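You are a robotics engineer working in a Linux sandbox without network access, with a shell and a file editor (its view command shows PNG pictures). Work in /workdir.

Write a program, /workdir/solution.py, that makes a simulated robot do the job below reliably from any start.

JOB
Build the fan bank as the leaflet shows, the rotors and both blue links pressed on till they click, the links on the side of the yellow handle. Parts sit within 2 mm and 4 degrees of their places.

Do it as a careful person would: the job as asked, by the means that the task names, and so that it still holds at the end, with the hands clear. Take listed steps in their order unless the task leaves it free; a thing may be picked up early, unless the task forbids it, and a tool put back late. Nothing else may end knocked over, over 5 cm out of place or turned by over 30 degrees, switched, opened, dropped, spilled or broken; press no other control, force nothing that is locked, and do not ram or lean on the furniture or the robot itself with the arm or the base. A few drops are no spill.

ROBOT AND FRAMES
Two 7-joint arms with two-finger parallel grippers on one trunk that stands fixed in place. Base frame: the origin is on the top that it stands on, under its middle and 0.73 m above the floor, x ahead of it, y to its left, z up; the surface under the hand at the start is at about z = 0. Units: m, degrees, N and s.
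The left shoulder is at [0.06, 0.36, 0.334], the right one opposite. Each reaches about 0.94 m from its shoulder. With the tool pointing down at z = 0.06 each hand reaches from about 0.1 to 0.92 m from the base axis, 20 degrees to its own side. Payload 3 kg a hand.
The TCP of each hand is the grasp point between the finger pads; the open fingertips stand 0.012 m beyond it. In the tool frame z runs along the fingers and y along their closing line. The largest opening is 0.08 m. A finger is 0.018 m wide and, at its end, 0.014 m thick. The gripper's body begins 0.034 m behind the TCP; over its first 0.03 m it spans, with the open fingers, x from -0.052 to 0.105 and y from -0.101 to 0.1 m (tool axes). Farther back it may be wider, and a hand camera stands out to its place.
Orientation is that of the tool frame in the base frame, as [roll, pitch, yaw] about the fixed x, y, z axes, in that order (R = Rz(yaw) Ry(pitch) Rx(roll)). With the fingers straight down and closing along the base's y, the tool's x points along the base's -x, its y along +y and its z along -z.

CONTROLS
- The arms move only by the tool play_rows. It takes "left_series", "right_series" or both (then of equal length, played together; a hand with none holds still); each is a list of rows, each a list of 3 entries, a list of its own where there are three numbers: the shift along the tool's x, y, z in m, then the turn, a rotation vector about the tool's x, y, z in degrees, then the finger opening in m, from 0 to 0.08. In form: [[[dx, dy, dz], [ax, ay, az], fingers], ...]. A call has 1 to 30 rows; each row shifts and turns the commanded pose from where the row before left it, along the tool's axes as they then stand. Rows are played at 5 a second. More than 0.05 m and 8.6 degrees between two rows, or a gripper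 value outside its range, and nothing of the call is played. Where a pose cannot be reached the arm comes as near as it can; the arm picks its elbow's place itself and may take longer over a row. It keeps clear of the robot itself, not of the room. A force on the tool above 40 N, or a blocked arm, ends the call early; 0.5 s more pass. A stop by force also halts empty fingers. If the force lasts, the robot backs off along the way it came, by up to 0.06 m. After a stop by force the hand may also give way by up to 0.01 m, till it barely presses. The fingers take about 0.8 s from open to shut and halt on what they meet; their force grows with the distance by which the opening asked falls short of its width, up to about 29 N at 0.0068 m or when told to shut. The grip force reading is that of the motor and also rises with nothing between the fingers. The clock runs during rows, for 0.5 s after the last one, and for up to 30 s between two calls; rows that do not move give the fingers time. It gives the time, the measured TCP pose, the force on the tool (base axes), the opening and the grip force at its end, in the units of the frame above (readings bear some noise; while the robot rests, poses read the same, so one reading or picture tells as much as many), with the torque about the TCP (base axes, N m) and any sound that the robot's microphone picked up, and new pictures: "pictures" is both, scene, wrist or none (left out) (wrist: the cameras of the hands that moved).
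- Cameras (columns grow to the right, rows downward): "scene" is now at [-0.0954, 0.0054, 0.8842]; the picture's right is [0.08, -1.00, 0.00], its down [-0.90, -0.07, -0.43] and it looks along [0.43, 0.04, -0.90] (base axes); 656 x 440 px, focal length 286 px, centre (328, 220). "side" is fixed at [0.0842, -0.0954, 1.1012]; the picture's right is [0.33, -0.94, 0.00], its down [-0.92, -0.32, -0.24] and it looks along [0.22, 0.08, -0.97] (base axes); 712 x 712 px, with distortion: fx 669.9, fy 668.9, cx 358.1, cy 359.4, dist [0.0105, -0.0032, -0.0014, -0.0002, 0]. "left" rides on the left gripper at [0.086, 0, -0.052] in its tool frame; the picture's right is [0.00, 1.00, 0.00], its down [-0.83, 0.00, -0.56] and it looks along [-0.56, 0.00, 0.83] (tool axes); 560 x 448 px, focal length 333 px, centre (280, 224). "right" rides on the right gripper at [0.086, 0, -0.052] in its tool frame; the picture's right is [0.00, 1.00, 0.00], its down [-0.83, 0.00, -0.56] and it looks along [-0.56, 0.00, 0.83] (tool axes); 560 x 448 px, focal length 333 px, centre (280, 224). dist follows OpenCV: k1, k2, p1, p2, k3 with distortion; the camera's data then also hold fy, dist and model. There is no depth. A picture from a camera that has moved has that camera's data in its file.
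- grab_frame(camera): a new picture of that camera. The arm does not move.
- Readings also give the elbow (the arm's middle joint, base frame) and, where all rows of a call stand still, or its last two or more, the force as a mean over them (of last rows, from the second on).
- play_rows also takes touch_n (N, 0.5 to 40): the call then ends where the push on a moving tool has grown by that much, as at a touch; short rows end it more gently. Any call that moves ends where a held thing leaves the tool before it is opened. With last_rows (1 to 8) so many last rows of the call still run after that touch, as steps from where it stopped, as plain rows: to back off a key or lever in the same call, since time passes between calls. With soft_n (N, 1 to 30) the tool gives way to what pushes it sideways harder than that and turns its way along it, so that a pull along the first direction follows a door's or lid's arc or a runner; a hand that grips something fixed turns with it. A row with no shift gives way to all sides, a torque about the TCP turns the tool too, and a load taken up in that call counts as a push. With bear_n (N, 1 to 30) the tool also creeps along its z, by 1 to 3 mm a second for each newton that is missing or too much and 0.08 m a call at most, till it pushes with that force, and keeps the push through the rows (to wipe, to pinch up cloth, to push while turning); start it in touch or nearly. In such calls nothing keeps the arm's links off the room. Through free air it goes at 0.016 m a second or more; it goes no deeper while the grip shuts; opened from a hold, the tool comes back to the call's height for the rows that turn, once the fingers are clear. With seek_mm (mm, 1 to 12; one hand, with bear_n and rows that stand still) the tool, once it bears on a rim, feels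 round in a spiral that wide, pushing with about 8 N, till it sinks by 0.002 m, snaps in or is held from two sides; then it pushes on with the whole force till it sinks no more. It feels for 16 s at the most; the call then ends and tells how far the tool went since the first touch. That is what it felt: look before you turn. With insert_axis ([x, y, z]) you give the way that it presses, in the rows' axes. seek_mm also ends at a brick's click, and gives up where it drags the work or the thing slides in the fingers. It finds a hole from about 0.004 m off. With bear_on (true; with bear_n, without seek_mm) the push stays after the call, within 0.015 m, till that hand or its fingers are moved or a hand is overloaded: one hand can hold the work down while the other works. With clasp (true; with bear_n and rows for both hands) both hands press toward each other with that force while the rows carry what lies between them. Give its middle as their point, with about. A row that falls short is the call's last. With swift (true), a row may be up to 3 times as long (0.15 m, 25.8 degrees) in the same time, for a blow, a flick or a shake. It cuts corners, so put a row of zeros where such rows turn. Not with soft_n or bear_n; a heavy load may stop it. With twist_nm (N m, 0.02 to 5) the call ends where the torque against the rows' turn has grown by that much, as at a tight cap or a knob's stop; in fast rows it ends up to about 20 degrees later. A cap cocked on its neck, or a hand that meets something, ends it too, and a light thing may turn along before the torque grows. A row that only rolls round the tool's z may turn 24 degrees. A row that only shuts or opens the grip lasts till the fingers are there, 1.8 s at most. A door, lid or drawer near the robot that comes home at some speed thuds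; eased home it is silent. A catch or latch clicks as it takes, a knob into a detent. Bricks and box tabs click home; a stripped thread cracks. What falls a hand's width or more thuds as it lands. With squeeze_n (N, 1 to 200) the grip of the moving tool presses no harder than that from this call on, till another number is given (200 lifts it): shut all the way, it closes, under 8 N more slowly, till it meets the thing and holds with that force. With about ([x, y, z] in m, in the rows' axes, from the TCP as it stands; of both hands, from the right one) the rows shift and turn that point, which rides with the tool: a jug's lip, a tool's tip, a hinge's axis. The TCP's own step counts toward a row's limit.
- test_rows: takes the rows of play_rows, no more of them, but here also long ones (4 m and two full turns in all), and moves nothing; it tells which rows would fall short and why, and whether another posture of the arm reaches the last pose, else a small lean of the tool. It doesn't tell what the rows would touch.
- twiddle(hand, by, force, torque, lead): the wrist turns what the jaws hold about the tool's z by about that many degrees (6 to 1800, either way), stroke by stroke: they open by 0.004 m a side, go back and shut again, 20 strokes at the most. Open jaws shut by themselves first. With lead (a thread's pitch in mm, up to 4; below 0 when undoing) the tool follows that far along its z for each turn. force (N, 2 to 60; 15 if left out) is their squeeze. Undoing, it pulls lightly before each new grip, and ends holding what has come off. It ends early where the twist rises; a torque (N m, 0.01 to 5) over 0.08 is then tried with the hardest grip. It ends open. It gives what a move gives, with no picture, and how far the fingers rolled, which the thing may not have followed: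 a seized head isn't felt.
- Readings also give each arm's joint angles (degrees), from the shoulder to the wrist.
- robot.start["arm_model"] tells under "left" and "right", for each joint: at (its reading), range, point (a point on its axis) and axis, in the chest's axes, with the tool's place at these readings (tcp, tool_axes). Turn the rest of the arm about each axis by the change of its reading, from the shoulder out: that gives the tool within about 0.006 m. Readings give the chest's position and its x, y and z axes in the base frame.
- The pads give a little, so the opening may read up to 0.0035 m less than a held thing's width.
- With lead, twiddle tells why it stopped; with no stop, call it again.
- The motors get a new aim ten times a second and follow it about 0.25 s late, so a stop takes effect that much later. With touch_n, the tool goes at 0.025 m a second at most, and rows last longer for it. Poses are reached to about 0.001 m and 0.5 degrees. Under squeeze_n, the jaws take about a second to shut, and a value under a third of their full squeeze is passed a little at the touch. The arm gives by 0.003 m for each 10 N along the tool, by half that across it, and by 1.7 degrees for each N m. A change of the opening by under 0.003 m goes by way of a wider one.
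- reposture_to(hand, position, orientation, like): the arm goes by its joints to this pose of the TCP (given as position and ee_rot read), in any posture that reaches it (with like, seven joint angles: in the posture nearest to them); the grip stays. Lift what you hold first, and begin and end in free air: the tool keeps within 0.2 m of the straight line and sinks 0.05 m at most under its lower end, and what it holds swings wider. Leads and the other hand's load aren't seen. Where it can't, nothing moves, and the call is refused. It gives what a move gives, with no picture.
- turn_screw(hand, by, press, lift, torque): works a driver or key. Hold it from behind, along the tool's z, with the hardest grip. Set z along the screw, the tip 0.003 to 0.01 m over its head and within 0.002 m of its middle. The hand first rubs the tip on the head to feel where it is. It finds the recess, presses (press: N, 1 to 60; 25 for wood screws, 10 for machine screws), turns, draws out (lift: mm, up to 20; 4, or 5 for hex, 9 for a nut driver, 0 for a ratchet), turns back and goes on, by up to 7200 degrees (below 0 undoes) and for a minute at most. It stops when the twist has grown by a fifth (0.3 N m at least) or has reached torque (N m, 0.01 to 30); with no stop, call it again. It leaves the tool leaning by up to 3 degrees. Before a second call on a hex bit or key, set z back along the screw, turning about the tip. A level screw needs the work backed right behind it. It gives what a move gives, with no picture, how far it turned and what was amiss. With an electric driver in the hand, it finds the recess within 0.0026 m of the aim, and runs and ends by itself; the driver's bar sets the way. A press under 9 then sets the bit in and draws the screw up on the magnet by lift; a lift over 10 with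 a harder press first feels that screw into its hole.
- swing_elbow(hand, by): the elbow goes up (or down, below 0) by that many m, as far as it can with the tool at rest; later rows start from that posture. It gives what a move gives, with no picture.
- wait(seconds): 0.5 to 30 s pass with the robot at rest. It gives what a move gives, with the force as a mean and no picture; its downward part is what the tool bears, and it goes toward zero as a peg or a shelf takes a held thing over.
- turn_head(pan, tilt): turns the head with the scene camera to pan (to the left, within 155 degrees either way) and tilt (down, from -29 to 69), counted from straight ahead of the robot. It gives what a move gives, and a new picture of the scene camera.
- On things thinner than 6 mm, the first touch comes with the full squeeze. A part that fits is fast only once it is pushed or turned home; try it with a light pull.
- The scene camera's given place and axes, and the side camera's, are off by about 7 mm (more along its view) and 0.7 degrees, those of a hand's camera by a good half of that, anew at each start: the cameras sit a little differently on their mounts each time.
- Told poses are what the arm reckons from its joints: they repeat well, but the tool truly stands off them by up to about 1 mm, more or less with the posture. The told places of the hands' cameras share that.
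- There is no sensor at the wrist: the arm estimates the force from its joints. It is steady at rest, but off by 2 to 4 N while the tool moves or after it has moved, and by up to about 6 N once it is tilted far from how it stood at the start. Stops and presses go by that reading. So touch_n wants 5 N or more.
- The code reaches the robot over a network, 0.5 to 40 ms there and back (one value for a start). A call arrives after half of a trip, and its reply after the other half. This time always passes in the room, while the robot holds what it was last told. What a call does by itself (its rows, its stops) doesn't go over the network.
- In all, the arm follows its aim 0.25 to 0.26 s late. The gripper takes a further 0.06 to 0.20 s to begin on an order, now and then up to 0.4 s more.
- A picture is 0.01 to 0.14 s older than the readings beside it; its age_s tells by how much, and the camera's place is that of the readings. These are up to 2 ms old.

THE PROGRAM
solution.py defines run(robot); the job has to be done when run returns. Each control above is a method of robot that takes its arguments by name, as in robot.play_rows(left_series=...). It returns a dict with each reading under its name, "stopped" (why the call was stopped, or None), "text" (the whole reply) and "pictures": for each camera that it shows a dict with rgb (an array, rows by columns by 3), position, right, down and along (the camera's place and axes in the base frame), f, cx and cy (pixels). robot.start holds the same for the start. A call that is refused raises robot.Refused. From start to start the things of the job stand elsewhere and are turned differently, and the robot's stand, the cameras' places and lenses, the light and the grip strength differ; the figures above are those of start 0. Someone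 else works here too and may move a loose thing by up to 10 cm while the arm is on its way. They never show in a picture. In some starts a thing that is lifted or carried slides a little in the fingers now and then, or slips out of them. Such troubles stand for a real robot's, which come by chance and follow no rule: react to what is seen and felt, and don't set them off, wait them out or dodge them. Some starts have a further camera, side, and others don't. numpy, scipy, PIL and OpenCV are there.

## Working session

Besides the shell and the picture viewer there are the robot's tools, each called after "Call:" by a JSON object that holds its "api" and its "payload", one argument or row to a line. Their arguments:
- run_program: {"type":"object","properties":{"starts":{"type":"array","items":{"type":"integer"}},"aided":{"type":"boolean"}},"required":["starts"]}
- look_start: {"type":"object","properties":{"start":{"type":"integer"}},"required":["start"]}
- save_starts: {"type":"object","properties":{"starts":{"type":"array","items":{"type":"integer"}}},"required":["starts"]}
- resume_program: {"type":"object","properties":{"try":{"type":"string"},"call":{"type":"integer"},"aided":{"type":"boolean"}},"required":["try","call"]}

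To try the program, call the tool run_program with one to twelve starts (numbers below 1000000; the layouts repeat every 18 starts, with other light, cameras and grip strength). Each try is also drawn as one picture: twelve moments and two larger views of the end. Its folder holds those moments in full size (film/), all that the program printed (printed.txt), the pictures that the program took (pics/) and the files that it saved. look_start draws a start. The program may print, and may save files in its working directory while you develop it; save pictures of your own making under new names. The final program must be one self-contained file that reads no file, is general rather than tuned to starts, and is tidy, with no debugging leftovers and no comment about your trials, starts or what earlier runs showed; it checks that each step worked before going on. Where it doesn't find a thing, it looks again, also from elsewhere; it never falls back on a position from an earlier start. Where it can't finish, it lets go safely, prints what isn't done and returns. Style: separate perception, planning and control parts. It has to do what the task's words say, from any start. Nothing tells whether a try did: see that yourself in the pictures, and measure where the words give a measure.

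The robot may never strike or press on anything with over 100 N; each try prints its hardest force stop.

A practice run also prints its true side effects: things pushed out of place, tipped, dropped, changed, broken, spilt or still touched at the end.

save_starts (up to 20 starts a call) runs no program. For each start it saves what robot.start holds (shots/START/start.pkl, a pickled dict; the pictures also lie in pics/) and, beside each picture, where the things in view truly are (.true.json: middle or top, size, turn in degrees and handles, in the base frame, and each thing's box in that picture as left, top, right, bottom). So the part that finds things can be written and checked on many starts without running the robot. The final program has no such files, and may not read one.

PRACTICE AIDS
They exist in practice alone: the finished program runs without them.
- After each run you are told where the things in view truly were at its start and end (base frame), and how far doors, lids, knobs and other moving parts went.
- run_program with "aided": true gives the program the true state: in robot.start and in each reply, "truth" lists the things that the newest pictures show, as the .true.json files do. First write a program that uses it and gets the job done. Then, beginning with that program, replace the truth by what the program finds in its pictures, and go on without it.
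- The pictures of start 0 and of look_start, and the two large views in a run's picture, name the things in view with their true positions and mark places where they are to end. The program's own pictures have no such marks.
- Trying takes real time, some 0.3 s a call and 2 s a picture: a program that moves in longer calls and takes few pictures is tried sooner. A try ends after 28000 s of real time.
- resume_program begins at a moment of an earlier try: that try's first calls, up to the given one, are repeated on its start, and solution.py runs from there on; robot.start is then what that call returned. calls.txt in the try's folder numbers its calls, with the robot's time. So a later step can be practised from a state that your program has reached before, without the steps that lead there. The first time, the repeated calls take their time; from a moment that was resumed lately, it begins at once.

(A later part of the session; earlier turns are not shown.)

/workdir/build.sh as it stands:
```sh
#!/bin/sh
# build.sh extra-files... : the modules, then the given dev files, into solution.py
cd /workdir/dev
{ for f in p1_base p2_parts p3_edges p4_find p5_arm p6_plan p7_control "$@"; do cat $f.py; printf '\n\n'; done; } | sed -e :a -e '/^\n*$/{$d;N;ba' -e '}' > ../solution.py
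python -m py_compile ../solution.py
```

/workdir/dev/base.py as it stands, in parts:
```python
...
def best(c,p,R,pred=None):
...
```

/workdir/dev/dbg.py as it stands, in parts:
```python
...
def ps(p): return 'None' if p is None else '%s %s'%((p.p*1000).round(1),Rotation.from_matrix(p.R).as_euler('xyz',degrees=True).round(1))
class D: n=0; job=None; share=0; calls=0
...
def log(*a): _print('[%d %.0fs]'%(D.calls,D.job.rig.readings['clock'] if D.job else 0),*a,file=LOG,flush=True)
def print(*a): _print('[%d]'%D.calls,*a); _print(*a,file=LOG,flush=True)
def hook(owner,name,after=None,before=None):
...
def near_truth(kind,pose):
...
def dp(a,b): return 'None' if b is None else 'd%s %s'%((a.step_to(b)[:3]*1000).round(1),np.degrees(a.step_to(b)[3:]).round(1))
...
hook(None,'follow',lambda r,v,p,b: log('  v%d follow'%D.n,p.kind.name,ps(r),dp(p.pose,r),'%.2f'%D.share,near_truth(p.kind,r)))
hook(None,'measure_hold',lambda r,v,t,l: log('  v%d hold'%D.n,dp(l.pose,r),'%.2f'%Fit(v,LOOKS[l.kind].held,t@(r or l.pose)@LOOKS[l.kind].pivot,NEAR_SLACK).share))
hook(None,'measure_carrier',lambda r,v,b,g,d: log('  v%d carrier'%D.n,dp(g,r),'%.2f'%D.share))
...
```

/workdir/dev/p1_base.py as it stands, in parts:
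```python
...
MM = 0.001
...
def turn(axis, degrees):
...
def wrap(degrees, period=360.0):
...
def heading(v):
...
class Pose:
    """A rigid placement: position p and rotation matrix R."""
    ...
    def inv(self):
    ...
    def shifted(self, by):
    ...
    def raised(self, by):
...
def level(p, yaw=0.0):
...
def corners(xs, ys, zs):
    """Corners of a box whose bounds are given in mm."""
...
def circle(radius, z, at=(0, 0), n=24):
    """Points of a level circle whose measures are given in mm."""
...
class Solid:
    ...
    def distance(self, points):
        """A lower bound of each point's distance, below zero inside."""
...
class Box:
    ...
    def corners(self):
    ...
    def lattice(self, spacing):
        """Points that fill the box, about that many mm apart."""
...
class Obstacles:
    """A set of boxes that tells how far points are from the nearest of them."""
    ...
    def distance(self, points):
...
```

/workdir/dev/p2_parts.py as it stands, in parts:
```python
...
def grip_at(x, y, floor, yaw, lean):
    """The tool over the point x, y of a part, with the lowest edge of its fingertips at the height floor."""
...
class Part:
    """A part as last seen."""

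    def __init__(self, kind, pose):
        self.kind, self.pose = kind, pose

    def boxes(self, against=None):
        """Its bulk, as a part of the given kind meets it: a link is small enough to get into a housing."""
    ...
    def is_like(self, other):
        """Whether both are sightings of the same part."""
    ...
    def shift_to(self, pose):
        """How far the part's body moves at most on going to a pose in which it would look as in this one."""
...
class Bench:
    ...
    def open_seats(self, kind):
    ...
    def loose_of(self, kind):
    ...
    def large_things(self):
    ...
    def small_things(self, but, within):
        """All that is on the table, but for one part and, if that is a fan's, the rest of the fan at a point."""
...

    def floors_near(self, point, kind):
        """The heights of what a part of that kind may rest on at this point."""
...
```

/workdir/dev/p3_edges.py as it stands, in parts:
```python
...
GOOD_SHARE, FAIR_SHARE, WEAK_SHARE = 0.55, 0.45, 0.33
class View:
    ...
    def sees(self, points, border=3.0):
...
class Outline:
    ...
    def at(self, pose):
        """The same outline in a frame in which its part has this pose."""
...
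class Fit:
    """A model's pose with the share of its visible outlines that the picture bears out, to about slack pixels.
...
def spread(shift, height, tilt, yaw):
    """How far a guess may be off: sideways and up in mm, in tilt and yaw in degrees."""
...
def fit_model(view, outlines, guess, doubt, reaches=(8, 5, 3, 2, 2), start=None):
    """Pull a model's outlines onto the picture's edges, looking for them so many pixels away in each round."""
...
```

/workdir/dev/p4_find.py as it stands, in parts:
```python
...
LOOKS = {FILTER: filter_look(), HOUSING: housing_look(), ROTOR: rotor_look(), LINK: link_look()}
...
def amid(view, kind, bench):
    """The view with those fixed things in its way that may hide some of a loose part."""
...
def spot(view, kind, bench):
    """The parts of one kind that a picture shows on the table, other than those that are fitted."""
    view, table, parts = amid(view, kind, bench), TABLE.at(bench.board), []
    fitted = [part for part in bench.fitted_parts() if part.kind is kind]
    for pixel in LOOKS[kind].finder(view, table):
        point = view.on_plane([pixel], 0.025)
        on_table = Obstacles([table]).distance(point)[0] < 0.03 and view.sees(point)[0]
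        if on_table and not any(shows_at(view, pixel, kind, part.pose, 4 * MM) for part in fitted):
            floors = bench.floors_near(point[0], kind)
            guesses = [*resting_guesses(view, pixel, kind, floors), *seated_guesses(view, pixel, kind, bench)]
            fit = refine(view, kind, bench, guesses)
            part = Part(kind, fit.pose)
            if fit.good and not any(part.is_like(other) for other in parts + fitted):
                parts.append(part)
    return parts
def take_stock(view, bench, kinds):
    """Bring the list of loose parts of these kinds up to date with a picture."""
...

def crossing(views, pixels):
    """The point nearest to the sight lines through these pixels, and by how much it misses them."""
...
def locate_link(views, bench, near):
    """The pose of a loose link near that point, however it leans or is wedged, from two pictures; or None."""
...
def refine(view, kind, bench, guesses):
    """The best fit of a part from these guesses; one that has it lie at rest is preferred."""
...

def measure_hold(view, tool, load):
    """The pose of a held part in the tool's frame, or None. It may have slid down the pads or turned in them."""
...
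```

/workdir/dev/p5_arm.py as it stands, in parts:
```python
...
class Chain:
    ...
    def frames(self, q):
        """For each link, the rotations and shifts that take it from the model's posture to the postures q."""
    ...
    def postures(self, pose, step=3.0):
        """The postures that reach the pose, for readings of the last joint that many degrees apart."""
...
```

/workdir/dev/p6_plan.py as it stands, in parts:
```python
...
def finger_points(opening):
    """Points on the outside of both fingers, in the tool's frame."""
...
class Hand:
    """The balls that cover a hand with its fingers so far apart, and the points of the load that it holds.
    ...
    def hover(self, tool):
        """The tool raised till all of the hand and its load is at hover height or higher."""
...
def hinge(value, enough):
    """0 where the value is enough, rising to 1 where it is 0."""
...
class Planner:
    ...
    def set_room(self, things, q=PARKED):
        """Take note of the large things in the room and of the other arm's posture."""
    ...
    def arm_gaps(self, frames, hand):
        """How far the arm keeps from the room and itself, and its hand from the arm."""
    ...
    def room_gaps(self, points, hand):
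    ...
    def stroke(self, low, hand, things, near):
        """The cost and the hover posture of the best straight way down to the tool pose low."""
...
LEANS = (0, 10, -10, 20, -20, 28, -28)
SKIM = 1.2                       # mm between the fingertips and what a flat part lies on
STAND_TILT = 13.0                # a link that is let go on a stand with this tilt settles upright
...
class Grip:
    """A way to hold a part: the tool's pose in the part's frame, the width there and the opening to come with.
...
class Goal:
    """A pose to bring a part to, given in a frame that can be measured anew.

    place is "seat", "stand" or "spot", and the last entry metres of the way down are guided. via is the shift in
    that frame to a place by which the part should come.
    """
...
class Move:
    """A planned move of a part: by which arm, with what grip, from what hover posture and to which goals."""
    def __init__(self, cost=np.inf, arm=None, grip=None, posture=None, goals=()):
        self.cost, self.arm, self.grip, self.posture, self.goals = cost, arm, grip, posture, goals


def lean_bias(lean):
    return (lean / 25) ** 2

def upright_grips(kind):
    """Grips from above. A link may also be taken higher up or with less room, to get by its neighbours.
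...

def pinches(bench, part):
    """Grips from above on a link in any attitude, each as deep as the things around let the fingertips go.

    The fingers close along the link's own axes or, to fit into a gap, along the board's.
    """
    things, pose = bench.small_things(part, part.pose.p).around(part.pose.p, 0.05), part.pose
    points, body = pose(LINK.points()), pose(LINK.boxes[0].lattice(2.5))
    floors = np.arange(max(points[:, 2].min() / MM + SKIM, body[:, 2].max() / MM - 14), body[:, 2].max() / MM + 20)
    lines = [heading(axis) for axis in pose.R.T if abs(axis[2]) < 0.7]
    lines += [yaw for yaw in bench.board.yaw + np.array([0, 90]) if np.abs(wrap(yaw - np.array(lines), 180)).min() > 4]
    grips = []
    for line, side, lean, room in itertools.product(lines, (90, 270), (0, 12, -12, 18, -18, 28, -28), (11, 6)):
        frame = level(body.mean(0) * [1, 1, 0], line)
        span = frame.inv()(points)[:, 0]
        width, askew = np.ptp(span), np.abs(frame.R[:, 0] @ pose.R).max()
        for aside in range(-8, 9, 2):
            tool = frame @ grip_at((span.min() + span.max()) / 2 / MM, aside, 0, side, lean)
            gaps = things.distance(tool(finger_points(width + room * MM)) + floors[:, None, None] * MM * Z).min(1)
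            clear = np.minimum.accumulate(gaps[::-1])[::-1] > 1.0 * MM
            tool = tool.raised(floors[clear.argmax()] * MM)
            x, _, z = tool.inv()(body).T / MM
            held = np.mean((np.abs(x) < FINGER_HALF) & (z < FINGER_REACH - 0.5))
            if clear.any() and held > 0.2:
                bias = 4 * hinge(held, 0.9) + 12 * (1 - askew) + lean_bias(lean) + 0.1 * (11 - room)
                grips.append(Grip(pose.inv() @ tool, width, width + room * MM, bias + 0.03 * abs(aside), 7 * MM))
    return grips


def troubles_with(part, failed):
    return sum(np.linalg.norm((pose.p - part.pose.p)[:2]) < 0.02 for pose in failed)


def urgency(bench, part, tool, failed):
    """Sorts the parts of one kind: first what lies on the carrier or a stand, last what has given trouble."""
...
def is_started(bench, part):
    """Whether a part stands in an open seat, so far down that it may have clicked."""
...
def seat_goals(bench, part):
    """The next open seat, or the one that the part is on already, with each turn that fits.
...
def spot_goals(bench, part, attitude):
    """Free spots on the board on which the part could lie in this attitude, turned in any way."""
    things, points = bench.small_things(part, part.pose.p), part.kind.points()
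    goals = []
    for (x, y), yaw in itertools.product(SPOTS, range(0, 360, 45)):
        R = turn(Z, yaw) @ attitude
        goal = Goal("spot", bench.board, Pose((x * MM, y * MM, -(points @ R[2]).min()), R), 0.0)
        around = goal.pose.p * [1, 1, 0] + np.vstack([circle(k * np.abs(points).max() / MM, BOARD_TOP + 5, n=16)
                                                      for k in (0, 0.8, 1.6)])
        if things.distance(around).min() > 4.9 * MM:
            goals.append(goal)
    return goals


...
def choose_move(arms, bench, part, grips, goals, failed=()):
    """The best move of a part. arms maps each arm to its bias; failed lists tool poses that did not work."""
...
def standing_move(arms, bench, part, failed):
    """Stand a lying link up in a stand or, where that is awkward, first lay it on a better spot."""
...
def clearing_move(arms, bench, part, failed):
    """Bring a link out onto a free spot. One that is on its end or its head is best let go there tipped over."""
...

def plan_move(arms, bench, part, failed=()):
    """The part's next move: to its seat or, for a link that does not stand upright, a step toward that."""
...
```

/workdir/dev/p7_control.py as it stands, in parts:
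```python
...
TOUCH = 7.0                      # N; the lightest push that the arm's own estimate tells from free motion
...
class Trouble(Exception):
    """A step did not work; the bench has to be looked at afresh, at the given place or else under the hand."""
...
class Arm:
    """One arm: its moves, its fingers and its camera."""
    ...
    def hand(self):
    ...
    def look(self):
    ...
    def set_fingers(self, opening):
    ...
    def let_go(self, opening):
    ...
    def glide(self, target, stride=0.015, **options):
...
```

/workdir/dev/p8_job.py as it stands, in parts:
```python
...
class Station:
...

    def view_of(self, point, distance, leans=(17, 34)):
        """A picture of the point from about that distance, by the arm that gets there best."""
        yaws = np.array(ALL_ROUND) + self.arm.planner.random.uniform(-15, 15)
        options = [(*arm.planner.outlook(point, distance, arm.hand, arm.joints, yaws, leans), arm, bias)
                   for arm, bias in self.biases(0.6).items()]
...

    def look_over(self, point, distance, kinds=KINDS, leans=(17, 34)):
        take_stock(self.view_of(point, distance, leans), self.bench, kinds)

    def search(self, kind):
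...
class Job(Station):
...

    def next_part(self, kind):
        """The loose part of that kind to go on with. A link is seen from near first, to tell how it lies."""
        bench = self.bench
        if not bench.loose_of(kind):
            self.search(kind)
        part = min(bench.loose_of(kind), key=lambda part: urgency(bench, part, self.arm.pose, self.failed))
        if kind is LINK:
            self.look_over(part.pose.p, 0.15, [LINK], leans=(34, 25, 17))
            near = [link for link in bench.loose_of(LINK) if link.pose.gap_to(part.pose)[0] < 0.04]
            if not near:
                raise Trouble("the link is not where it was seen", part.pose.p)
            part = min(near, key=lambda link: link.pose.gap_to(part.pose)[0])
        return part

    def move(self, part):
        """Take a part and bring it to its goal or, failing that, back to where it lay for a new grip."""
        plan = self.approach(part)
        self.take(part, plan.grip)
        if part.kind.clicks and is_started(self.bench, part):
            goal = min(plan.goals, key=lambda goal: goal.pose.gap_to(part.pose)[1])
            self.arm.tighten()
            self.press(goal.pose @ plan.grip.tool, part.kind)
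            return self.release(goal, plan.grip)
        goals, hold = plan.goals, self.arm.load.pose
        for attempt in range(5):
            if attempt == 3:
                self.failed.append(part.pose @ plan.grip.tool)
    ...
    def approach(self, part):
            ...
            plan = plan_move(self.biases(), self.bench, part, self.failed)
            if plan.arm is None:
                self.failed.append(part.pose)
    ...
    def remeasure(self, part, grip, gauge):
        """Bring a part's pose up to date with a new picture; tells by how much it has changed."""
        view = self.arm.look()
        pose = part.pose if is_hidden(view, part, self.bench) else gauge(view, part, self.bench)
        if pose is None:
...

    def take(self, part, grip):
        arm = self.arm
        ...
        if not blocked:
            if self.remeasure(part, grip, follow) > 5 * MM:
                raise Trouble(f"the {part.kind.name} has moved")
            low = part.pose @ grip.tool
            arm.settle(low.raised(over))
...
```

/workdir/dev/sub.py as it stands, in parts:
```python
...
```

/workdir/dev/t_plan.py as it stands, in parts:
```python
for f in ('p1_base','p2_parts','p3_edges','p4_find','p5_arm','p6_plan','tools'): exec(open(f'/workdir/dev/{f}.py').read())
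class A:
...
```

```bash
cd /workdir; python - <<'E'
exec(open('dev/sub.py').read())
K='p2_parts'
sub(K,'''    """A part as last seen."""

    def __init__(self, kind, pose):
        self.kind, self.pose = kind, pose
''','''    """A part as last seen. One that is wedged leans on other things, so that one picture cannot tell its pose."""

    def __init__(self, kind, pose, wedged=False):
        self.kind, self.pose, self.wedged = kind, pose, wedged
''')
sub(K,'''    def floors_near(''','''    def is_free(self, part, pose):
        """Whether nothing would stand close around a part that rests in this pose."""
        points = part.kind.points()
        around = np.vstack([circle(k * np.abs(points).max() / MM, 5, n=16) for k in (0, 0.8, 1.6)])
        foot = (*pose.p[:2], pose(points)[:, 2].min())
        return self.small_things(part, part.pose.p).distance(foot + around).min() > 4 * MM

    def floors_near(''')
P='p6_plan'
sub(P,'''    things, points = bench.small_things(part, part.pose.p), part.kind.points()
    goals = []
    for (x, y), yaw in itertools.product(SPOTS, range(0, 360, 45)):
        R = turn(Z, yaw) @ attitude
        goal = Goal("spot", bench.board, Pose((x * MM, y * MM, -(points @ R[2]).min()), R), 0.0)
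        around = goal.pose.p * [1, 1, 0] + np.vstack([circle(k * np.abs(points).max() / MM, BOARD_TOP + 5, n=16)
                                                      for k in (0, 0.8, 1.6)])
        if things.distance(around).min() > 4.9 * MM:
            goals.append(goal)
    return goals
''','''    height = -(part.kind.points() @ attitude[2]).min()
    goals = [Goal("spot", bench.board, Pose((x * MM, y * MM, height), turn(Z, yaw) @ attitude), 0.0)
             for (x, y), yaw in itertools.product(SPOTS, range(0, 360, 45))]
    return [goal for goal in goals if bench.is_free(part, goal.pose)]
''')
F='p4_find'
sub(F,'''    view, table, parts = amid(view, kind, bench), TABLE.at(bench.board), []
''','''    table, parts = TABLE.at(bench.board), []
''')
sub(F,'''        on_table = Obstacles([table]).distance(point)[0] < 0.03 and view.sees(point)[0]
        if on_table and not''','''        on_table = Obstacles([table]).distance(point)[0] < 0.03 and amid(view, None, bench).sees(point)[0]
        if on_table and not''')
sub(F,'''            fit = refine(view, kind, bench, guesses)
            part = Part(kind, fit.pose)
            if fit.good and not any(part.is_like(other) for other in parts + fitted):
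''','''            fit = refine(amid(view, kind, bench), kind, bench, guesses)
            part, least = Part(kind, fit.pose), FAIR_SHARE if kind is LINK else GOOD_SHARE
            if fit.share > least and not any(part.is_like(other) for other in parts + fitted):
''')
sub(F,'''def crossing(views''','''def lies_plainly(view, link, bench):
    """Whether a link is seen to rest in a stand or in the open, so that this one picture tells its pose."""
    in_stand = any(link.shift_to(bench.board @ stand) < 3 * MM for stand in STANDS)
    fits = Fit(amid(view, LINK, bench), LOOKS[LINK].outlines, link.pose).share > 0.7
    return fits and (in_stand or bench.is_free(link, link.pose))


def crossing(views''')
sub(F,'''def measure_hold(''','''def confirm(view, part, bench):
    """The pose of a wedged part if the picture shows it to be still there, or None."""
    fit = fit_model(amid(view, part.kind, bench), LOOKS[part.kind].outlines, part.pose, spread(0.3, 0.1, 0.5, 0.5),
                    (5, 3, 2))
    return fit.pose if fit.share > WEAK_SHARE else None


def measure_hold(''')
J='p8_job'
sub(J,'''    def view_of(self, point, distance, leans=(17, 34)):
        """A picture of the point from about that distance, by the arm that gets there best."""
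        yaws = np.array(ALL_ROUND) + self.arm.planner.random.uniform(-15, 15)
''','''    def view_of(self, point, distance, leans=(17, 34), yaws=ALL_ROUND):
        """A picture of the point from about that distance, by the arm that gets there best."""
        yaws = np.array(yaws) + self.arm.planner.random.uniform(-15, 15)
''')
sub(J,'''    def look_over(self, point, distance, kinds=KINDS, leans=(17, 34)):
        take_stock(self.view_of(point, distance, leans), self.bench, kinds)
''','''    def look_over(self, point, distance, kinds=KINDS):
        take_stock(self.view_of(point, distance), self.bench, kinds)
''')
s=open('dev/p8_job.py').read(); a=s.index('    def next_part('); b=s.index('    def move(self')
open('dev/p8_job.py','w').write(s[:a]+'''    def next_part(self, kind):
        """The loose part of that kind to go on with."""
        bench = self.bench
        if not bench.loose_of(kind):
            self.search(kind)
        part = min(bench.loose_of(kind), key=lambda part: urgency(bench, part, self.arm.pose, self.failed))
        return self.examine(part.pose.p) if kind is LINK else part

    def examine(self, point):
        """The link at about that point as seen from near and, unless it lies plainly, from a second side."""
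        bench, view = self.bench, self.view_of(point, 0.15, leans=(34, 25, 17))
        take_stock(view, bench, [LINK])
        near = [link for link in bench.loose_of(LINK) if np.linalg.norm(link.pose.p - point) < 0.04]
        link = min(near, key=lambda link: np.linalg.norm(link.pose.p - point), default=None)
        if link is None or troubles_with(link, self.failed) or not lies_plainly(view, link, bench):
            point = link.pose.p if link else point
            aside = self.view_of(point, 0.15, leans=(8, 0), yaws=self.arm.pose.yaw + np.arange(-120, 121, 30))
            pose = locate_link([view, aside], bench, point)
            if pose and (link is None or link.shift_to(pose) > 2.5 * MM):
                bench.loose = [other for other in bench.loose if other is not link] + [Part(LINK, pose, wedged=True)]
                link = bench.loose[-1]
        if link is None:
            raise Trouble("the link is not where it was seen", point)
        return link

'''+s[b:])
sub(J,'''        view = self.arm.look()
        pose = part.pose if is_hidden''','''        view, gauge = self.arm.look(), confirm if part.wedged else gauge
        pose = part.pose if is_hidden''')
sub(J,'''            if self.remeasure(part, grip, follow) > 5 * MM:
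''','''            if self.remeasure(part, grip, follow) > 5 * MM:
                self.failed.append(low)
''')
E
cat > dev/t_wedge.py <<'E'
exec(open('/workdir/dev/t_link.py').read().split("if __name__")[0])
exec(open('/workdir/dev/t_plan.py').read().split("if __name__")[0].split('\n',1)[1])
f='/tmp/wedged.pkl'
if not os.path.exists(f):
    C=load('/tmp/cases_021_.pkl'); W=[]
    for i,j in ((5,99),(9,88),(12,82),(16,105),(26,149),(30,72),(33,84),(36,83),(41,105),(42,124),(48,115),(55,131),(58,157),(61,82),(65,142)):
        run,k,t=C[i]; sh=Shot(run,k); p=locate_link([sh.view,Shot(run,j).view],sh.bench,np.array(t['centre'])); W.append((run,k,(p.p,p.R)))
    for run,k,c in (('021_start500',80,(472,-179,19)),('021_start506',112,(102,-25,5)),('021_start509',151,(695,-386,5))):
        sh=Shot(run,k); p=min(spot(sh.view,LINK,sh.bench),key=lambda p:np.linalg.norm(p.pose.p-np.array(c)*MM)).pose; W.append((run,k,(p.p,p.R)))
    pickle.dump(W,open(f,'wb'))
W=load(f)
for i in eval(sys.argv[1]):
    run,k,p=W[i]; sh=Shot(run,k); _,arms=setup(int(run[-3:])%18); bench=sh.bench; bench.loose=[]
    for a in arms: a.planner.set_room(bench.large_things())
    part=Part(LINK,Pose(*p),True); bench.loose.append(part); t0=time.time(); m=plan_move({a:0 for a in arms},bench,part)
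    body=part.pose(LINK.boxes[0].corners())[:,2]*1000
    head='%d %s %s t%d body z %.0f..%.0f'%(i,run[-3:],(bench.board.inv()(part.pose.p)*1000).round(),part.pose.tilt,body.min(),body.max())
    if not m.arm: print(head,'NONE',len(pinches(bench,part)),'%.0fs'%(time.time()-t0),flush=True); continue
    t=part.pose@m.grip.tool; th=bench.small_things(part,part.pose.p); fp=t(finger_points(m.grip.opening))
    x,_,z=t.inv()(part.pose(LINK.boxes[0].lattice(2.5))).T/MM; held=np.mean((np.abs(x)<9)&(z<11.5))
    print(head,m.arm.side,m.goals[0].place,'cost %.1f bias %.1f lean %d'%(m.cost,m.grip.bias,np.degrees(np.arcsin(t.R[2,0]))),'close along',(part.pose.R.T@t.R[:,1]).round(1),'w %.1f'%(m.grip.width*1000),'gap %.1f tip %.1f held %.2f'%(th.distance(fp).min()*1000,fp[:,2].min()*1000,held),'%.0fs'%(time.time()-t0),flush=True)
E
python dev/t_wedge.py '[]'; (python dev/t_wedge.py 'range(0,18,2)' > /tmp/a.txt 2>&1 & python dev/t_wedge.py 'range(1,18,2)' > /tmp/b.txt 2>&1; wait); sort -n /tmp/a.txt /tmp/b.txt
```

```text
0 501 [-77.  70.  28.] t110 body z 28..51 right spot cost 5.5 bias 5.1 lean 27 close along [-0.2  0.3  0.9] w 23.9 gap 1.6 tip 40.1 held 0.21 6s
1 502 [ 165. -184.   -8.] t49 body z -1..22 left spot cost 5.0 bias 3.9 lean -17 close along [ 0.8  0.1 -0.6] w 29.7 gap 2.3 tip 8.3 held 0.45 3s
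2 503 [-160.  -35.   -7.] t45 body z -0..24 left spot cost 4.8 bias 3.3 lean -12 close along [0.9 0.  0.5] w 29.1 gap 2.0 tip 12.2 held 0.35 14s
3 503 [-34. -13.  24.] t101 body z 27..46 NONE 0 7s
4 504 [ 2. 34.  7.] t3 body z 21..35 right seat cost 3.0 bias 1.5 lean 23 close along [-1.  0. -0.] w 26.0 gap 0.8 tip 28.7 held 0.26 1s
5 505 [-51. -69.  28.] t92 body z 28..54 NONE 0 6s
6 505 [ 222. -219.   -6.] t91 body z 1..15 NONE 48 4s
7 506 [ 102. -231.   12.] t98 body z 14..35 left spot cost 1.9 bias 0.7 lean 0 close along [-0.1  0.1  1. ] w 21.8 gap 3.2 tip 21.2 held 0.57 3s
8 507 [111. -82.  12.] t92 body z 14..37 left spot cost 2.2 bias 0.9 lean 0 close along [ 0.  0. -1.] w 20.6 gap 1.4 tip 24.4 held 0.50 2s
9 507 [-82. -32.  30.] t156 body z 27..50 NONE 0 9s
10 508 [-99.  92.  29.] t157 body z 26..48 NONE 0 4s
11 510 [10.  6. 18.] t131 body z 14..42 left spot cost 5.2 bias 4.4 lean -11 close along [-0.4 -0.8  0.5] w 23.9 gap 4.1 tip 27.8 held 0.35 6s
12 510 [ -77. -122.   25.] t66 body z 29..53 NONE 0 4s
13 511 [ 157. -155.   -8.] t27 body z 4..20 right seat cost 4.1 bias 2.1 lean 0 close along [-1.  0. -0.] w 26.0 gap 0.6 tip 14.5 held 0.23 1s
14 511 [-68. -57.  30.] t156 body z 27..49 NONE 0 9s
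15 500 [112. -60.   5.] t90 body z 14..23 NONE 152 6s
16 506 [-208.   37.   -9.] t89 body z 0..9 NONE 1008 16s
17 509 [ 336. -268.   -9.] t90 body z 0..9 NONE 1008 16s
```

```bash
cd /workdir; python - <<'E'
exec(open('dev/sub.py').read())
P='p6_plan'
s=open('dev/p6_plan.py').read(); a=s.index('def pinches('); b=s.index('def troubles_with(')
open('dev/p6_plan.py','w').write(s[:a]+'''def pinches(bench, part):
    """Grips from above on a link in any attitude, each as deep as the things around let the fingertips go.

    The fingers close along the link's own axes or, to fit into a gap, askew.
    """
    things, pose = bench.small_things(part, part.pose.p).around(part.pose.p, 0.05), part.pose
    points, body = pose(LINK.points()), pose(LINK.boxes[0].lattice(2.5))
    top = body[:, 2].max()
    floors = np.arange(max(points[:, 2].min() + SKIM * MM, top - 14 * MM), top + 20 * MM, MM)
    lines = [heading(axis) for axis in pose.R.T if abs(axis[2]) < 0.7]
    lines += [yaw for yaw in bench.board.yaw + np.arange(0, 180, 30)
              if np.abs(wrap(yaw - np.array(lines), 180)).min() > 4]
    grips = []
    for line, side, lean, room in itertools.product(lines, (90, 270), PINCH_LEANS, (11, 6)):
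        frame = level(body.mean(0) * [1, 1, 0], line)
        span = frame.inv()(points)[:, 0]
        width, square = np.ptp(span), np.abs(frame.R[:, 0] @ pose.R).max()
        fingers, options = finger_points(width + room * MM), []
        for aside in range(-10, 11, 2):
            tool = frame @ grip_at((span.min() + span.max()) / 2 / MM, aside, 0, side, lean)
            gaps = things.distance(tool(fingers) + floors[:, None, None] * Z).min(1)
            clear = np.minimum.accumulate(gaps[::-1])[::-1] > 1.0 * MM
            tool = tool.raised(floors[clear.argmax()])
            x, _, z = tool.inv()(body).T / MM
            held = np.mean((np.abs(x) < FINGER_HALF) & (z < FINGER_REACH - 0.5))
            if clear.any() and held > 0.12:
                bias = 4 * hinge(held, 0.9) + 12 * (1 - square) + lean_bias(lean) + 0.1 * (11 - room) + abs(aside) / 30
                options.append(Grip(pose.inv() @ tool, width, width + room * MM, bias, 7 * MM))
        grips += sorted(options, key=lambda grip: grip.bias)[:2]
    return grips


'''+s[b:])
sub(P,"SKIM = 1.2 ","PINCH_LEANS = (0, 12, -12, 18, -18, 28, -28, 42)\nSKIM = 1.2 ")
E
(python dev/t_wedge.py 'range(0,18,2)' > /tmp/a.txt 2>&1 & python dev/t_wedge.py 'range(1,18,2)' > /tmp/b.txt 2>&1; wait); sort -n /tmp/a.txt /tmp/b.txt
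```

```text
0 501 [-77.  70.  28.] t110 body z 28..51 left spot cost 5.3 bias 4.4 lean 18 close along [ 0.2 -0.3 -0.9] w 23.9 gap 1.7 tip 42.1 held 0.14 11s
1 502 [ 165. -184.   -8.] t49 body z -1..22 left spot cost 5.0 bias 3.9 lean -17 close along [ 0.8  0.1 -0.6] w 29.7 gap 2.3 tip 8.3 held 0.45 3s
2 503 [-160.  -35.   -7.] t45 body z -0..24 left spot cost 4.8 bias 3.3 lean -12 close along [0.9 0.  0.5] w 29.1 gap 2.0 tip 12.2 held 0.35 12s
3 503 [-34. -13.  24.] t101 body z 27..46 NONE 0 18s
4 504 [ 2. 34.  7.] t3 body z 21..35 right seat cost 3.0 bias 1.5 lean 23 close along [-1.  0. -0.] w 26.0 gap 0.8 tip 28.7 held 0.26 1s
5 505 [-51. -69.  28.] t92 body z 28..54 right spot cost 6.8 bias 2.8 lean 0 close along [ 0. -0. -1.] w 20.9 gap 1.2 tip 48.2 held 0.15 19s
6 505 [ 222. -219.   -6.] t91 body z 1..15 NONE 56 6s
7 506 [ 102. -231.   12.] t98 body z 14..35 left spot cost 1.9 bias 0.7 lean 0 close along [-0.1  0.1  1. ] w 21.8 gap 3.2 tip 21.2 held 0.57 4s
8 507 [111. -82.  12.] t92 body z 14..37 left spot cost 2.2 bias 0.9 lean 0 close along [ 0.  0. -1.] w 20.6 gap 1.4 tip 24.4 held 0.50 2s
9 507 [-82. -32.  30.] t156 body z 27..50 NONE 0 21s
10 508 [-99.  92.  29.] t157 body z 26..48 right spot cost 13.4 bias 7.0 lean 28 close along [ 0.5 -0.8 -0.4] w 25.2 gap 1.4 tip 39.4 held 0.15 11s
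11 510 [10.  6. 18.] t131 body z 14..42 right spot cost 5.1 bias 4.3 lean 18 close along [-0.1 -1.   0.1] w 13.0 gap 1.4 tip 29.8 held 0.12 10s
12 510 [ -77. -122.   25.] t66 body z 29..53 right spot cost 7.4 bias 5.8 lean 27 close along [ 0.9 -0.3 -0.4] w 30.4 gap 1.2 tip 44.1 held 0.12 7s
13 511 [ 157. -155.   -8.] t27 body z 4..20 right seat cost 4.1 bias 2.1 lean 0 close along [-1.  0. -0.] w 26.0 gap 0.6 tip 14.5 held 0.23 1s
14 511 [-68. -57.  30.] t156 body z 27..49 left spot cost 15.0 bias 8.5 lean 28 close along [ 0.6 -0.7 -0.4] w 27.6 gap 1.6 tip 40.2 held 0.13 16s
15 500 [112. -60.   5.] t90 body z 14..23 NONE 64 7s
16 506 [-208.   37.   -9.] t89 body z 0..9 NONE 512 10s
17 509 [ 336. -268.   -9.] t90 body z 0..9 NONE 512 10s
```

```bash
cd /workdir; python - <<'E'
exec(open('dev/sub.py').read())
P='p6_plan'
s=open('dev/p6_plan.py').read(); a=s.index('def plan_move(')
open('dev/p6_plan.py','w').write(s[:a]+'''def dragging_move(arms, bench, part, failed):
    """Draw a link that the fingers cannot get around to where there is more room, with the shut fingers on top."""
    body, room = part.pose(LINK.boxes[0].lattice(2.5)), next(iter(arms)).planner.room
    top = body[body[:, 2] > body[:, 2].max() - 2 * MM].mean(0) / MM
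    things = bench.small_things(part, part.pose.p).boxes
    walls = Obstacles([box for box in things if box.corners()[:, 2].max() > top[2] * MM - 4 * MM])

    def room_after(shift):
        gaps = [walls.distance(body + share * shift).min() for share in (0.3, 0.6, 1.0)]
        return 5 * min(*gaps, 0) + min(gaps[-1], 0.02) + 0.5 * min(room.distance(part.pose.p + shift), 0.15)

    shift = max(np.vstack([circle(length, 0, n=16) for length in (10, 15, 25, 40)]), key=room_after)
    grips = [Grip(part.pose.inv() @ grip_at(*top, yaw, lean), 0.0, 0.0, lean_bias(lean))
             for yaw in range(0, 360, 15) for lean in PINCH_LEANS]
    return choose_move(arms, bench, part, grips, [Goal("aside", part.pose.shifted(shift), Pose(), 0.0)], failed)


def plan_move(arms, bench, part, failed=()):
    """The part's next move: to its seat or, for a link that does not stand upright, a step toward that."""
    move = Move()
    if part.kind is not LINK or part.pose.tilt < 30:
        move = choose_move(arms, bench, part, upright_grips(part.kind), seat_goals(bench, part), failed)
    elif abs(part.pose.R[2, 1]) > 0.95:
        move = standing_move(arms, bench, part, failed)
    if part.kind is LINK and not is_started(bench, part):
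        troubles = troubles_with(part, failed)
        if move.arm is None or troubles > 1:
            move = clearing_move(arms, bench, part, failed) or move
        if move.cost > 9 or troubles % 4 == 3:
            move = dragging_move(arms, bench, part, failed) or move
    return move
''')
sub(P,'''        self.cost, self.arm, self.grip, self.posture, self.goals = cost, arm, grip, posture, goals
''','''        self.cost, self.arm, self.grip, self.posture, self.goals = cost, arm, grip, posture, goals

    def __bool__(self):
        return self.arm is not None
''')
sub(P,"if move.arm is None or troubles > 1","if not move or troubles > 1")
sub(P,'''place is "seat", "stand" or "spot", and the last entry metres of the way down are guided. via is the shift in
    that frame to a place by which the part should come.''','''place is "seat", "stand", "spot" or, for a part that is only dragged, "aside". The last entry metres of the way
    down are guided. via is the shift in that frame to a place by which the part should come.''')
J='p8_job'
sub(J,"if plan.arm is None:","if not plan:")
sub(J,'''        plan = self.approach(part)
        self.take''','''        plan = self.approach(part)
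        if plan.goals[0].place == "aside":
            return self.drag(part, plan.grip, plan.goals[0])
        self.take''')
sub(J,'''    def take(self''','''    def drag(self, part, grip, goal):
        """Set the shut fingers on a part and draw it along to the goal."""
        arm, low = self.arm, part.pose @ grip.tool
        self.failed.append(low)
        arm.settle(arm.hand.hover(low))
        arm.sink(low.p[2] + 2 * NEAR, stride=5 * MM)
        arm.sink(low.p[2] - 2 * NEAR, stride=1.5 * MM)
        arm.glide(arm.pose.shifted(goal.pose.p - part.pose.p - MM * Z), stride=3 * MM, touch_n=2 * TOUCH)
        arm.rise()
        arm.set_fingers(part.kind.opening)
        part.pose = part.pose.shifted((arm.pose.p - low.p) * [1, 1, 0])

    def take(self''')
sub('t_wedge',"'%.0fs'%(time.time()-t0),flush=True)\n","'%.0fs'%(time.time()-t0),m.goals[0].place=='aside' and ((m.goals[0].pose.p-part.pose.p)*1000).round(),flush=True)\n")
E
(python dev/t_wedge.py '[3,6,10,15]' > /tmp/a.txt 2>&1 & python dev/t_wedge.py '[9,14,16,17]' > /tmp/b.txt 2>&1; wait); sort -n /tmp/a.txt /tmp/b.txt
```

```text
3 503 [-34. -13.  24.] t101 body z 27..46 left aside cost 0.8 bias 0.2 lean -11 close along [-0.9  0.4 -0.1] w 0.0 gap 1.9 tip 45.2 held 0.00 10s [ 0. 10.  0.]
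6 505 [ 222. -219.   -6.] t91 body z 1..15 NONE 56 7s
9 507 [-82. -32.  30.] t156 body z 27..50 right aside cost 0.4 bias 0.0 lean 0 close along [ 0.9  0.5 -0.2] w 0.0 gap 1.3 tip 48.3 held 0.00 9s [-4.  9.  0.]
10 508 [-99.  92.  29.] t157 body z 26..48 right aside cost 0.6 bias 0.2 lean 12 close along [ 0.7 -0.6 -0.4] w 0.0 gap 1.6 tip 47.3 held 0.00 11s [-37.  15.   0.]
14 511 [-68. -57.  30.] t156 body z 27..49 right aside cost 0.4 bias 0.0 lean 0 close along [-0.8 -0.5  0.2] w 0.0 gap 1.0 tip 48.0 held 0.00 16s [ 7. -7.  0.]
15 500 [112. -60.   5.] t90 body z 14..23 right aside cost 0.6 bias 0.2 lean 12 close along [-0.5  0.  -0.8] w 0.0 gap 1.9 tip 23.0 held 0.00 7s [-37.  15.   0.]
16 506 [-208.   37.   -9.] t89 body z 0..9 NONE 512 11s
17 509 [ 336. -268.   -9.] t90 body z 0..9 NONE 512 11s
```

```bash
cd /workdir; python - <<'E'
exec(open('dev/sub.py').read())
sub('p6_plan','''        gaps = [walls.distance(body + share * shift).min() for share in (0.3, 0.6, 1.0)]
        return 5 * min(*gaps, 0) + min(gaps[-1], 0.02) + 0.5 * min(room.distance(part.pose.p + shift), 0.15)
''','''        gaps = walls.distance(body + np.linspace(0, shift, 9)[:, None]).min(1)
        return 20 * np.minimum(gaps, 0).sum() + min(gaps[-1], 0.02) + min(room.distance(part.pose.p + shift), 0.15) / 2
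''')
E
cat > dev/t_x.py <<'E'
exec(open('/workdir/dev/t_plan.py').read().split("if __name__")[0])
W=load('/tmp/wedged.pkl')
for i in (6,16,17):
    run,k,p=W[i]; sh=Shot(run,k); _,arms=setup(int(run[-3:])%18); bench=sh.bench; bench.loose=[]
    for a in arms: a.planner.set_room(bench.large_things())
    part=Part(LINK,Pose(*p),True); things=bench.small_things(part,part.pose.p); hand=Hand(0.0); out=[]
    c=part.pose([0,0,0.0065])/MM
    for a in arms:
      for yaw in range(0,360,15):
        for lean in (0,15,30,42,50,-15,-30):
            low=grip_at(c[0],c[1],c[2]+4.5,yaw,lean); pts=low(hand.points); pl=a.planner
            room=np.delete(pl.room_gaps(pts,hand),hand.fingers,-1).min()
            if room<0.004: continue
            q=pl.chain.postures(low,4.0)
            g=pl.arm_gaps(pl.chain.frames(q),hand).max() if len(q) else -1
            out.append((round(g*1000),round(room*1000),a.side,yaw,lean,pl.stroke(low,hand,things,PARKED)[0]))
    print(i,len(out),sorted(out)[::-1][:8])
E
python dev/t_x.py
```

```text
6 2 [(45, 5, 'right', 285, 50, inf), (-1000, 5, 'left', 285, 50, inf)]
16 26 [(44, 5, 'right', 300, 42, inf), (44, 5, 'left', 300, 42, inf), (44, 4, 'right', 30, 42, inf), (44, 4, 'left', 30, 42, inf), (42, 12, 'right', 285, 50, inf), (42, 12, 'left', 285, 50, inf), (42, 11, 'right', 315, 50, inf), (42, 11, 'right', 300, 50, inf)]
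17 2 [(42, 4, 'right', 225, 50, inf), (-1000, 4, 'left', 225, 50, inf)]
```

```bash
cd /workdir; cat > dev/stress2.py <<'E'
MOST_MOVES,MOST_TROUBLES=200,80
class S: left=10; rng=None; streak=0; at=None; place=None
def _drop(job,what):
    arm=job.arm; S.left-=1; S.at=None
    log('DROP',what,'carrier',ps(job.bench.carrier.inv()@arm.pose@arm.load.pose))
    arm.let_go(arm.width+0.008)
    raise Trouble('dropped on purpose')
_carry=Job.carry
def carry(job,goals,grip):
    arm=job.arm; S.streak=0; S.at=None
    S.rng=S.rng or np.random.default_rng(int(abs(job.bench.carrier.p[:2].sum())*1e9))
    S.place=goals[0].place
    if arm.load.kind is LINK and S.left>5*(len(job.bench.open_seats(LINK))-1) and S.rng.random()<{'seat':0.9,'stand':0.3,'spot':0.2}[S.place]:
        S.at=S.rng.uniform(1,8.5) if S.place=='seat' else S.rng.uniform(0,5)
    goal=_carry(job,goals,grip)
    if S.at is not None: _drop(job,S.place+' hover')
    return goal
Job.carry=carry
_swing=Arm.swing
def swing(arm,q):
    if S.at is not None and arm.load:
        if S.at<1:
            _swing(arm,arm.joints+max(S.at,0.1)*(q-arm.joints)); _drop(D.job,S.place)
        S.at-=1
    _swing(arm,q)
Arm.swing=swing
_recover=Job.recover
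def recover(job,place):
    S.streak+=1; S.at=None
    if S.streak>8: raise Unfinished('stuck')
    _recover(job,place)
    log('   TRUTH',[(t['name'].split()[-1],((np.array(t['centre'])-job.bench.carrier.p)*1000).round().astype(int).tolist(),t.get('tilt')) for t in job.rig.readings.get('truth') or [] if t['name'].split()[-1]==next((k for k in KINDS if job.bench.open_seats(k)),LINK).name.split()[-1]])
Job.recover=recover
SEARCH_POINTS=SEARCH_POINTS[:10]
E
python - <<'E'
exec(open('dev/sub.py').read())
sub('dbg',"hook(None,'measure_hold'","""hook(None,'confirm',lambda r,v,p,b: log('  v%d confirm'%D.n,p.kind.name,ps(r),dp(p.pose,r),'%.2f'%D.share,near_truth(p.kind,r)))
hook(None,'locate_link',lambda r,v,b,n: log('  v%d LOCATE'%D.n,ps(r),'%.2f'%D.share,near_truth(LINK,r)))
hook(Planner,'route',lambda r,p,a,b,h: h.relief and log('   ROUTE instead of beeline',r and len(r)))
hook(Job,'drag',lambda r,j,p,g,goal: log('    DRAGGED to',ps(p.pose),'aim',ps(goal.pose)))
hook(None,'measure_hold'""")
E
./build.sh p8_job dbg stress2
```

```text
(no output)
```

Call:
{"api": "run_program", "payload": {
  "starts": [600,601],
  "aided": true
}}

```text
start 600: the program ran to its end; ended at 1003 s after 861 calls; force stops 0; side effects: none; picture: runs/022_start600/film.png
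truly, at the start (base frame, m): dust filter middle [0.446, -0.115, 0.032], turned -90.0 degrees; fan housing middle [0.187, 0.109, 0.022], turned 8.0 degrees; fan housing middle [0.197, 0.241, 0.024], turned -100.0 degrees; fan housing middle [0.335, 0.127, 0.027], turned 89.0 degrees; pink rotor middle [0.28, -0.34, 0.024], turned -90.0 degrees; pink rotor middle [0.28, -0.46, 0.024], turned -90.0 degrees; pink rotor middle [0.405, -0.45, 0.024], turned -90.0 degrees; blue link middle [0.214, -0.168, 0.019], turned 74.0 degrees; blue link middle [0.345, -0.538, 0.005], turned 0.0 degrees; fan leaflet middle [0.626, -0.104, 0.133], turned -89.0 degrees; teal work board middle [0.36, -0.115, 0.012], turned -90.0 degrees; fan carrier middle [0.296, -0.115, 0.024], turned -90.0 degrees
truly, at the end (base frame, m): dust filter middle [0.294, -0.115, 0.028], turned -90.0 degrees; fan housing middle [0.3, -0.208, 0.035], turned 0.0 degrees; fan housing middle [0.299, -0.021, 0.035], turned 180.0 degrees; fan housing middle [0.3, -0.114, 0.035], turned 90.0 degrees; pink rotor middle [0.3, -0.208, 0.036], turned -60.0 degrees; pink rotor middle [0.3, -0.114, 0.036], turned -30.0 degrees; pink rotor middle [0.3, -0.02, 0.036], turned -30.0 degrees; blue link middle [0.259, -0.162, 0.05], turned 92.0 degrees; blue link middle [0.259, -0.068, 0.05], turned 90.0 degrees
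[385] dropped on purpose
[414] dropped on purpose
[455] dropped on purpose
[560] dropped on purpose
[677] dropped on purpose
[799] dropped on purpose
[826] dropped on purpose
[858] The fan bank is built.

start 601: the program ran to its end; ended at 935 s after 786 calls; force stops 0; side effects: none; picture: runs/022_start601/film.png
truly, at the start (base frame, m): dust filter middle [0.446, 0.035, 0.032], turned -90.0 degrees; fan housing middle [0.285, 0.263, 0.027], turned -90.0 degrees; fan housing middle [0.306, 0.469, 0.022], turned 85.0 degrees; fan housing middle [0.471, 0.334, 0.027], turned -167.0 degrees; pink rotor middle [0.28, -0.19, 0.024], turned -90.0 degrees; pink rotor middle [0.28, -0.31, 0.024], turned -90.0 degrees; pink rotor middle [0.405, -0.3, 0.024], turned -90.0 degrees; blue link middle [0.411, -0.155, 0.019], turned -117.0 degrees; blue link middle [0.477, -0.278, 0.019], turned 150.0 degrees; fan leaflet middle [0.63, 0.035, 0.133], turned -90.0 degrees; teal work board middle [0.36, 0.035, 0.012], turned -90.0 degrees; fan carrier middle [0.296, 0.035, 0.024], turned -90.0 degrees
truly, at the end (base frame, m): dust filter middle [0.293, 0.035, 0.028], turned -90.0 degrees; fan housing middle [0.3, -0.058, 0.035], turned -180.0 degrees; fan housing middle [0.3, 0.13, 0.035], turned 0.0 degrees; fan housing middle [0.3, 0.036, 0.035], turned -180.0 degrees; pink rotor middle [0.3, -0.058, 0.036], turned -60.0 degrees; pink rotor middle [0.3, 0.036, 0.036], turned -30.0 degrees; pink rotor middle [0.3, 0.13, 0.036], turned -31.0 degrees; blue link middle [0.258, -0.012, 0.05], turned 84.0 degrees; blue link middle [0.258, 0.082, 0.05], turned 92.0 degrees
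[362] dropped on purpose
[442] dropped on purpose
[475] dropped on purpose
[571] dropped on purpose
[601] dropped on purpose
[716] dropped on purpose
[746] dropped on purpose
[783] The fan bank is built.
```

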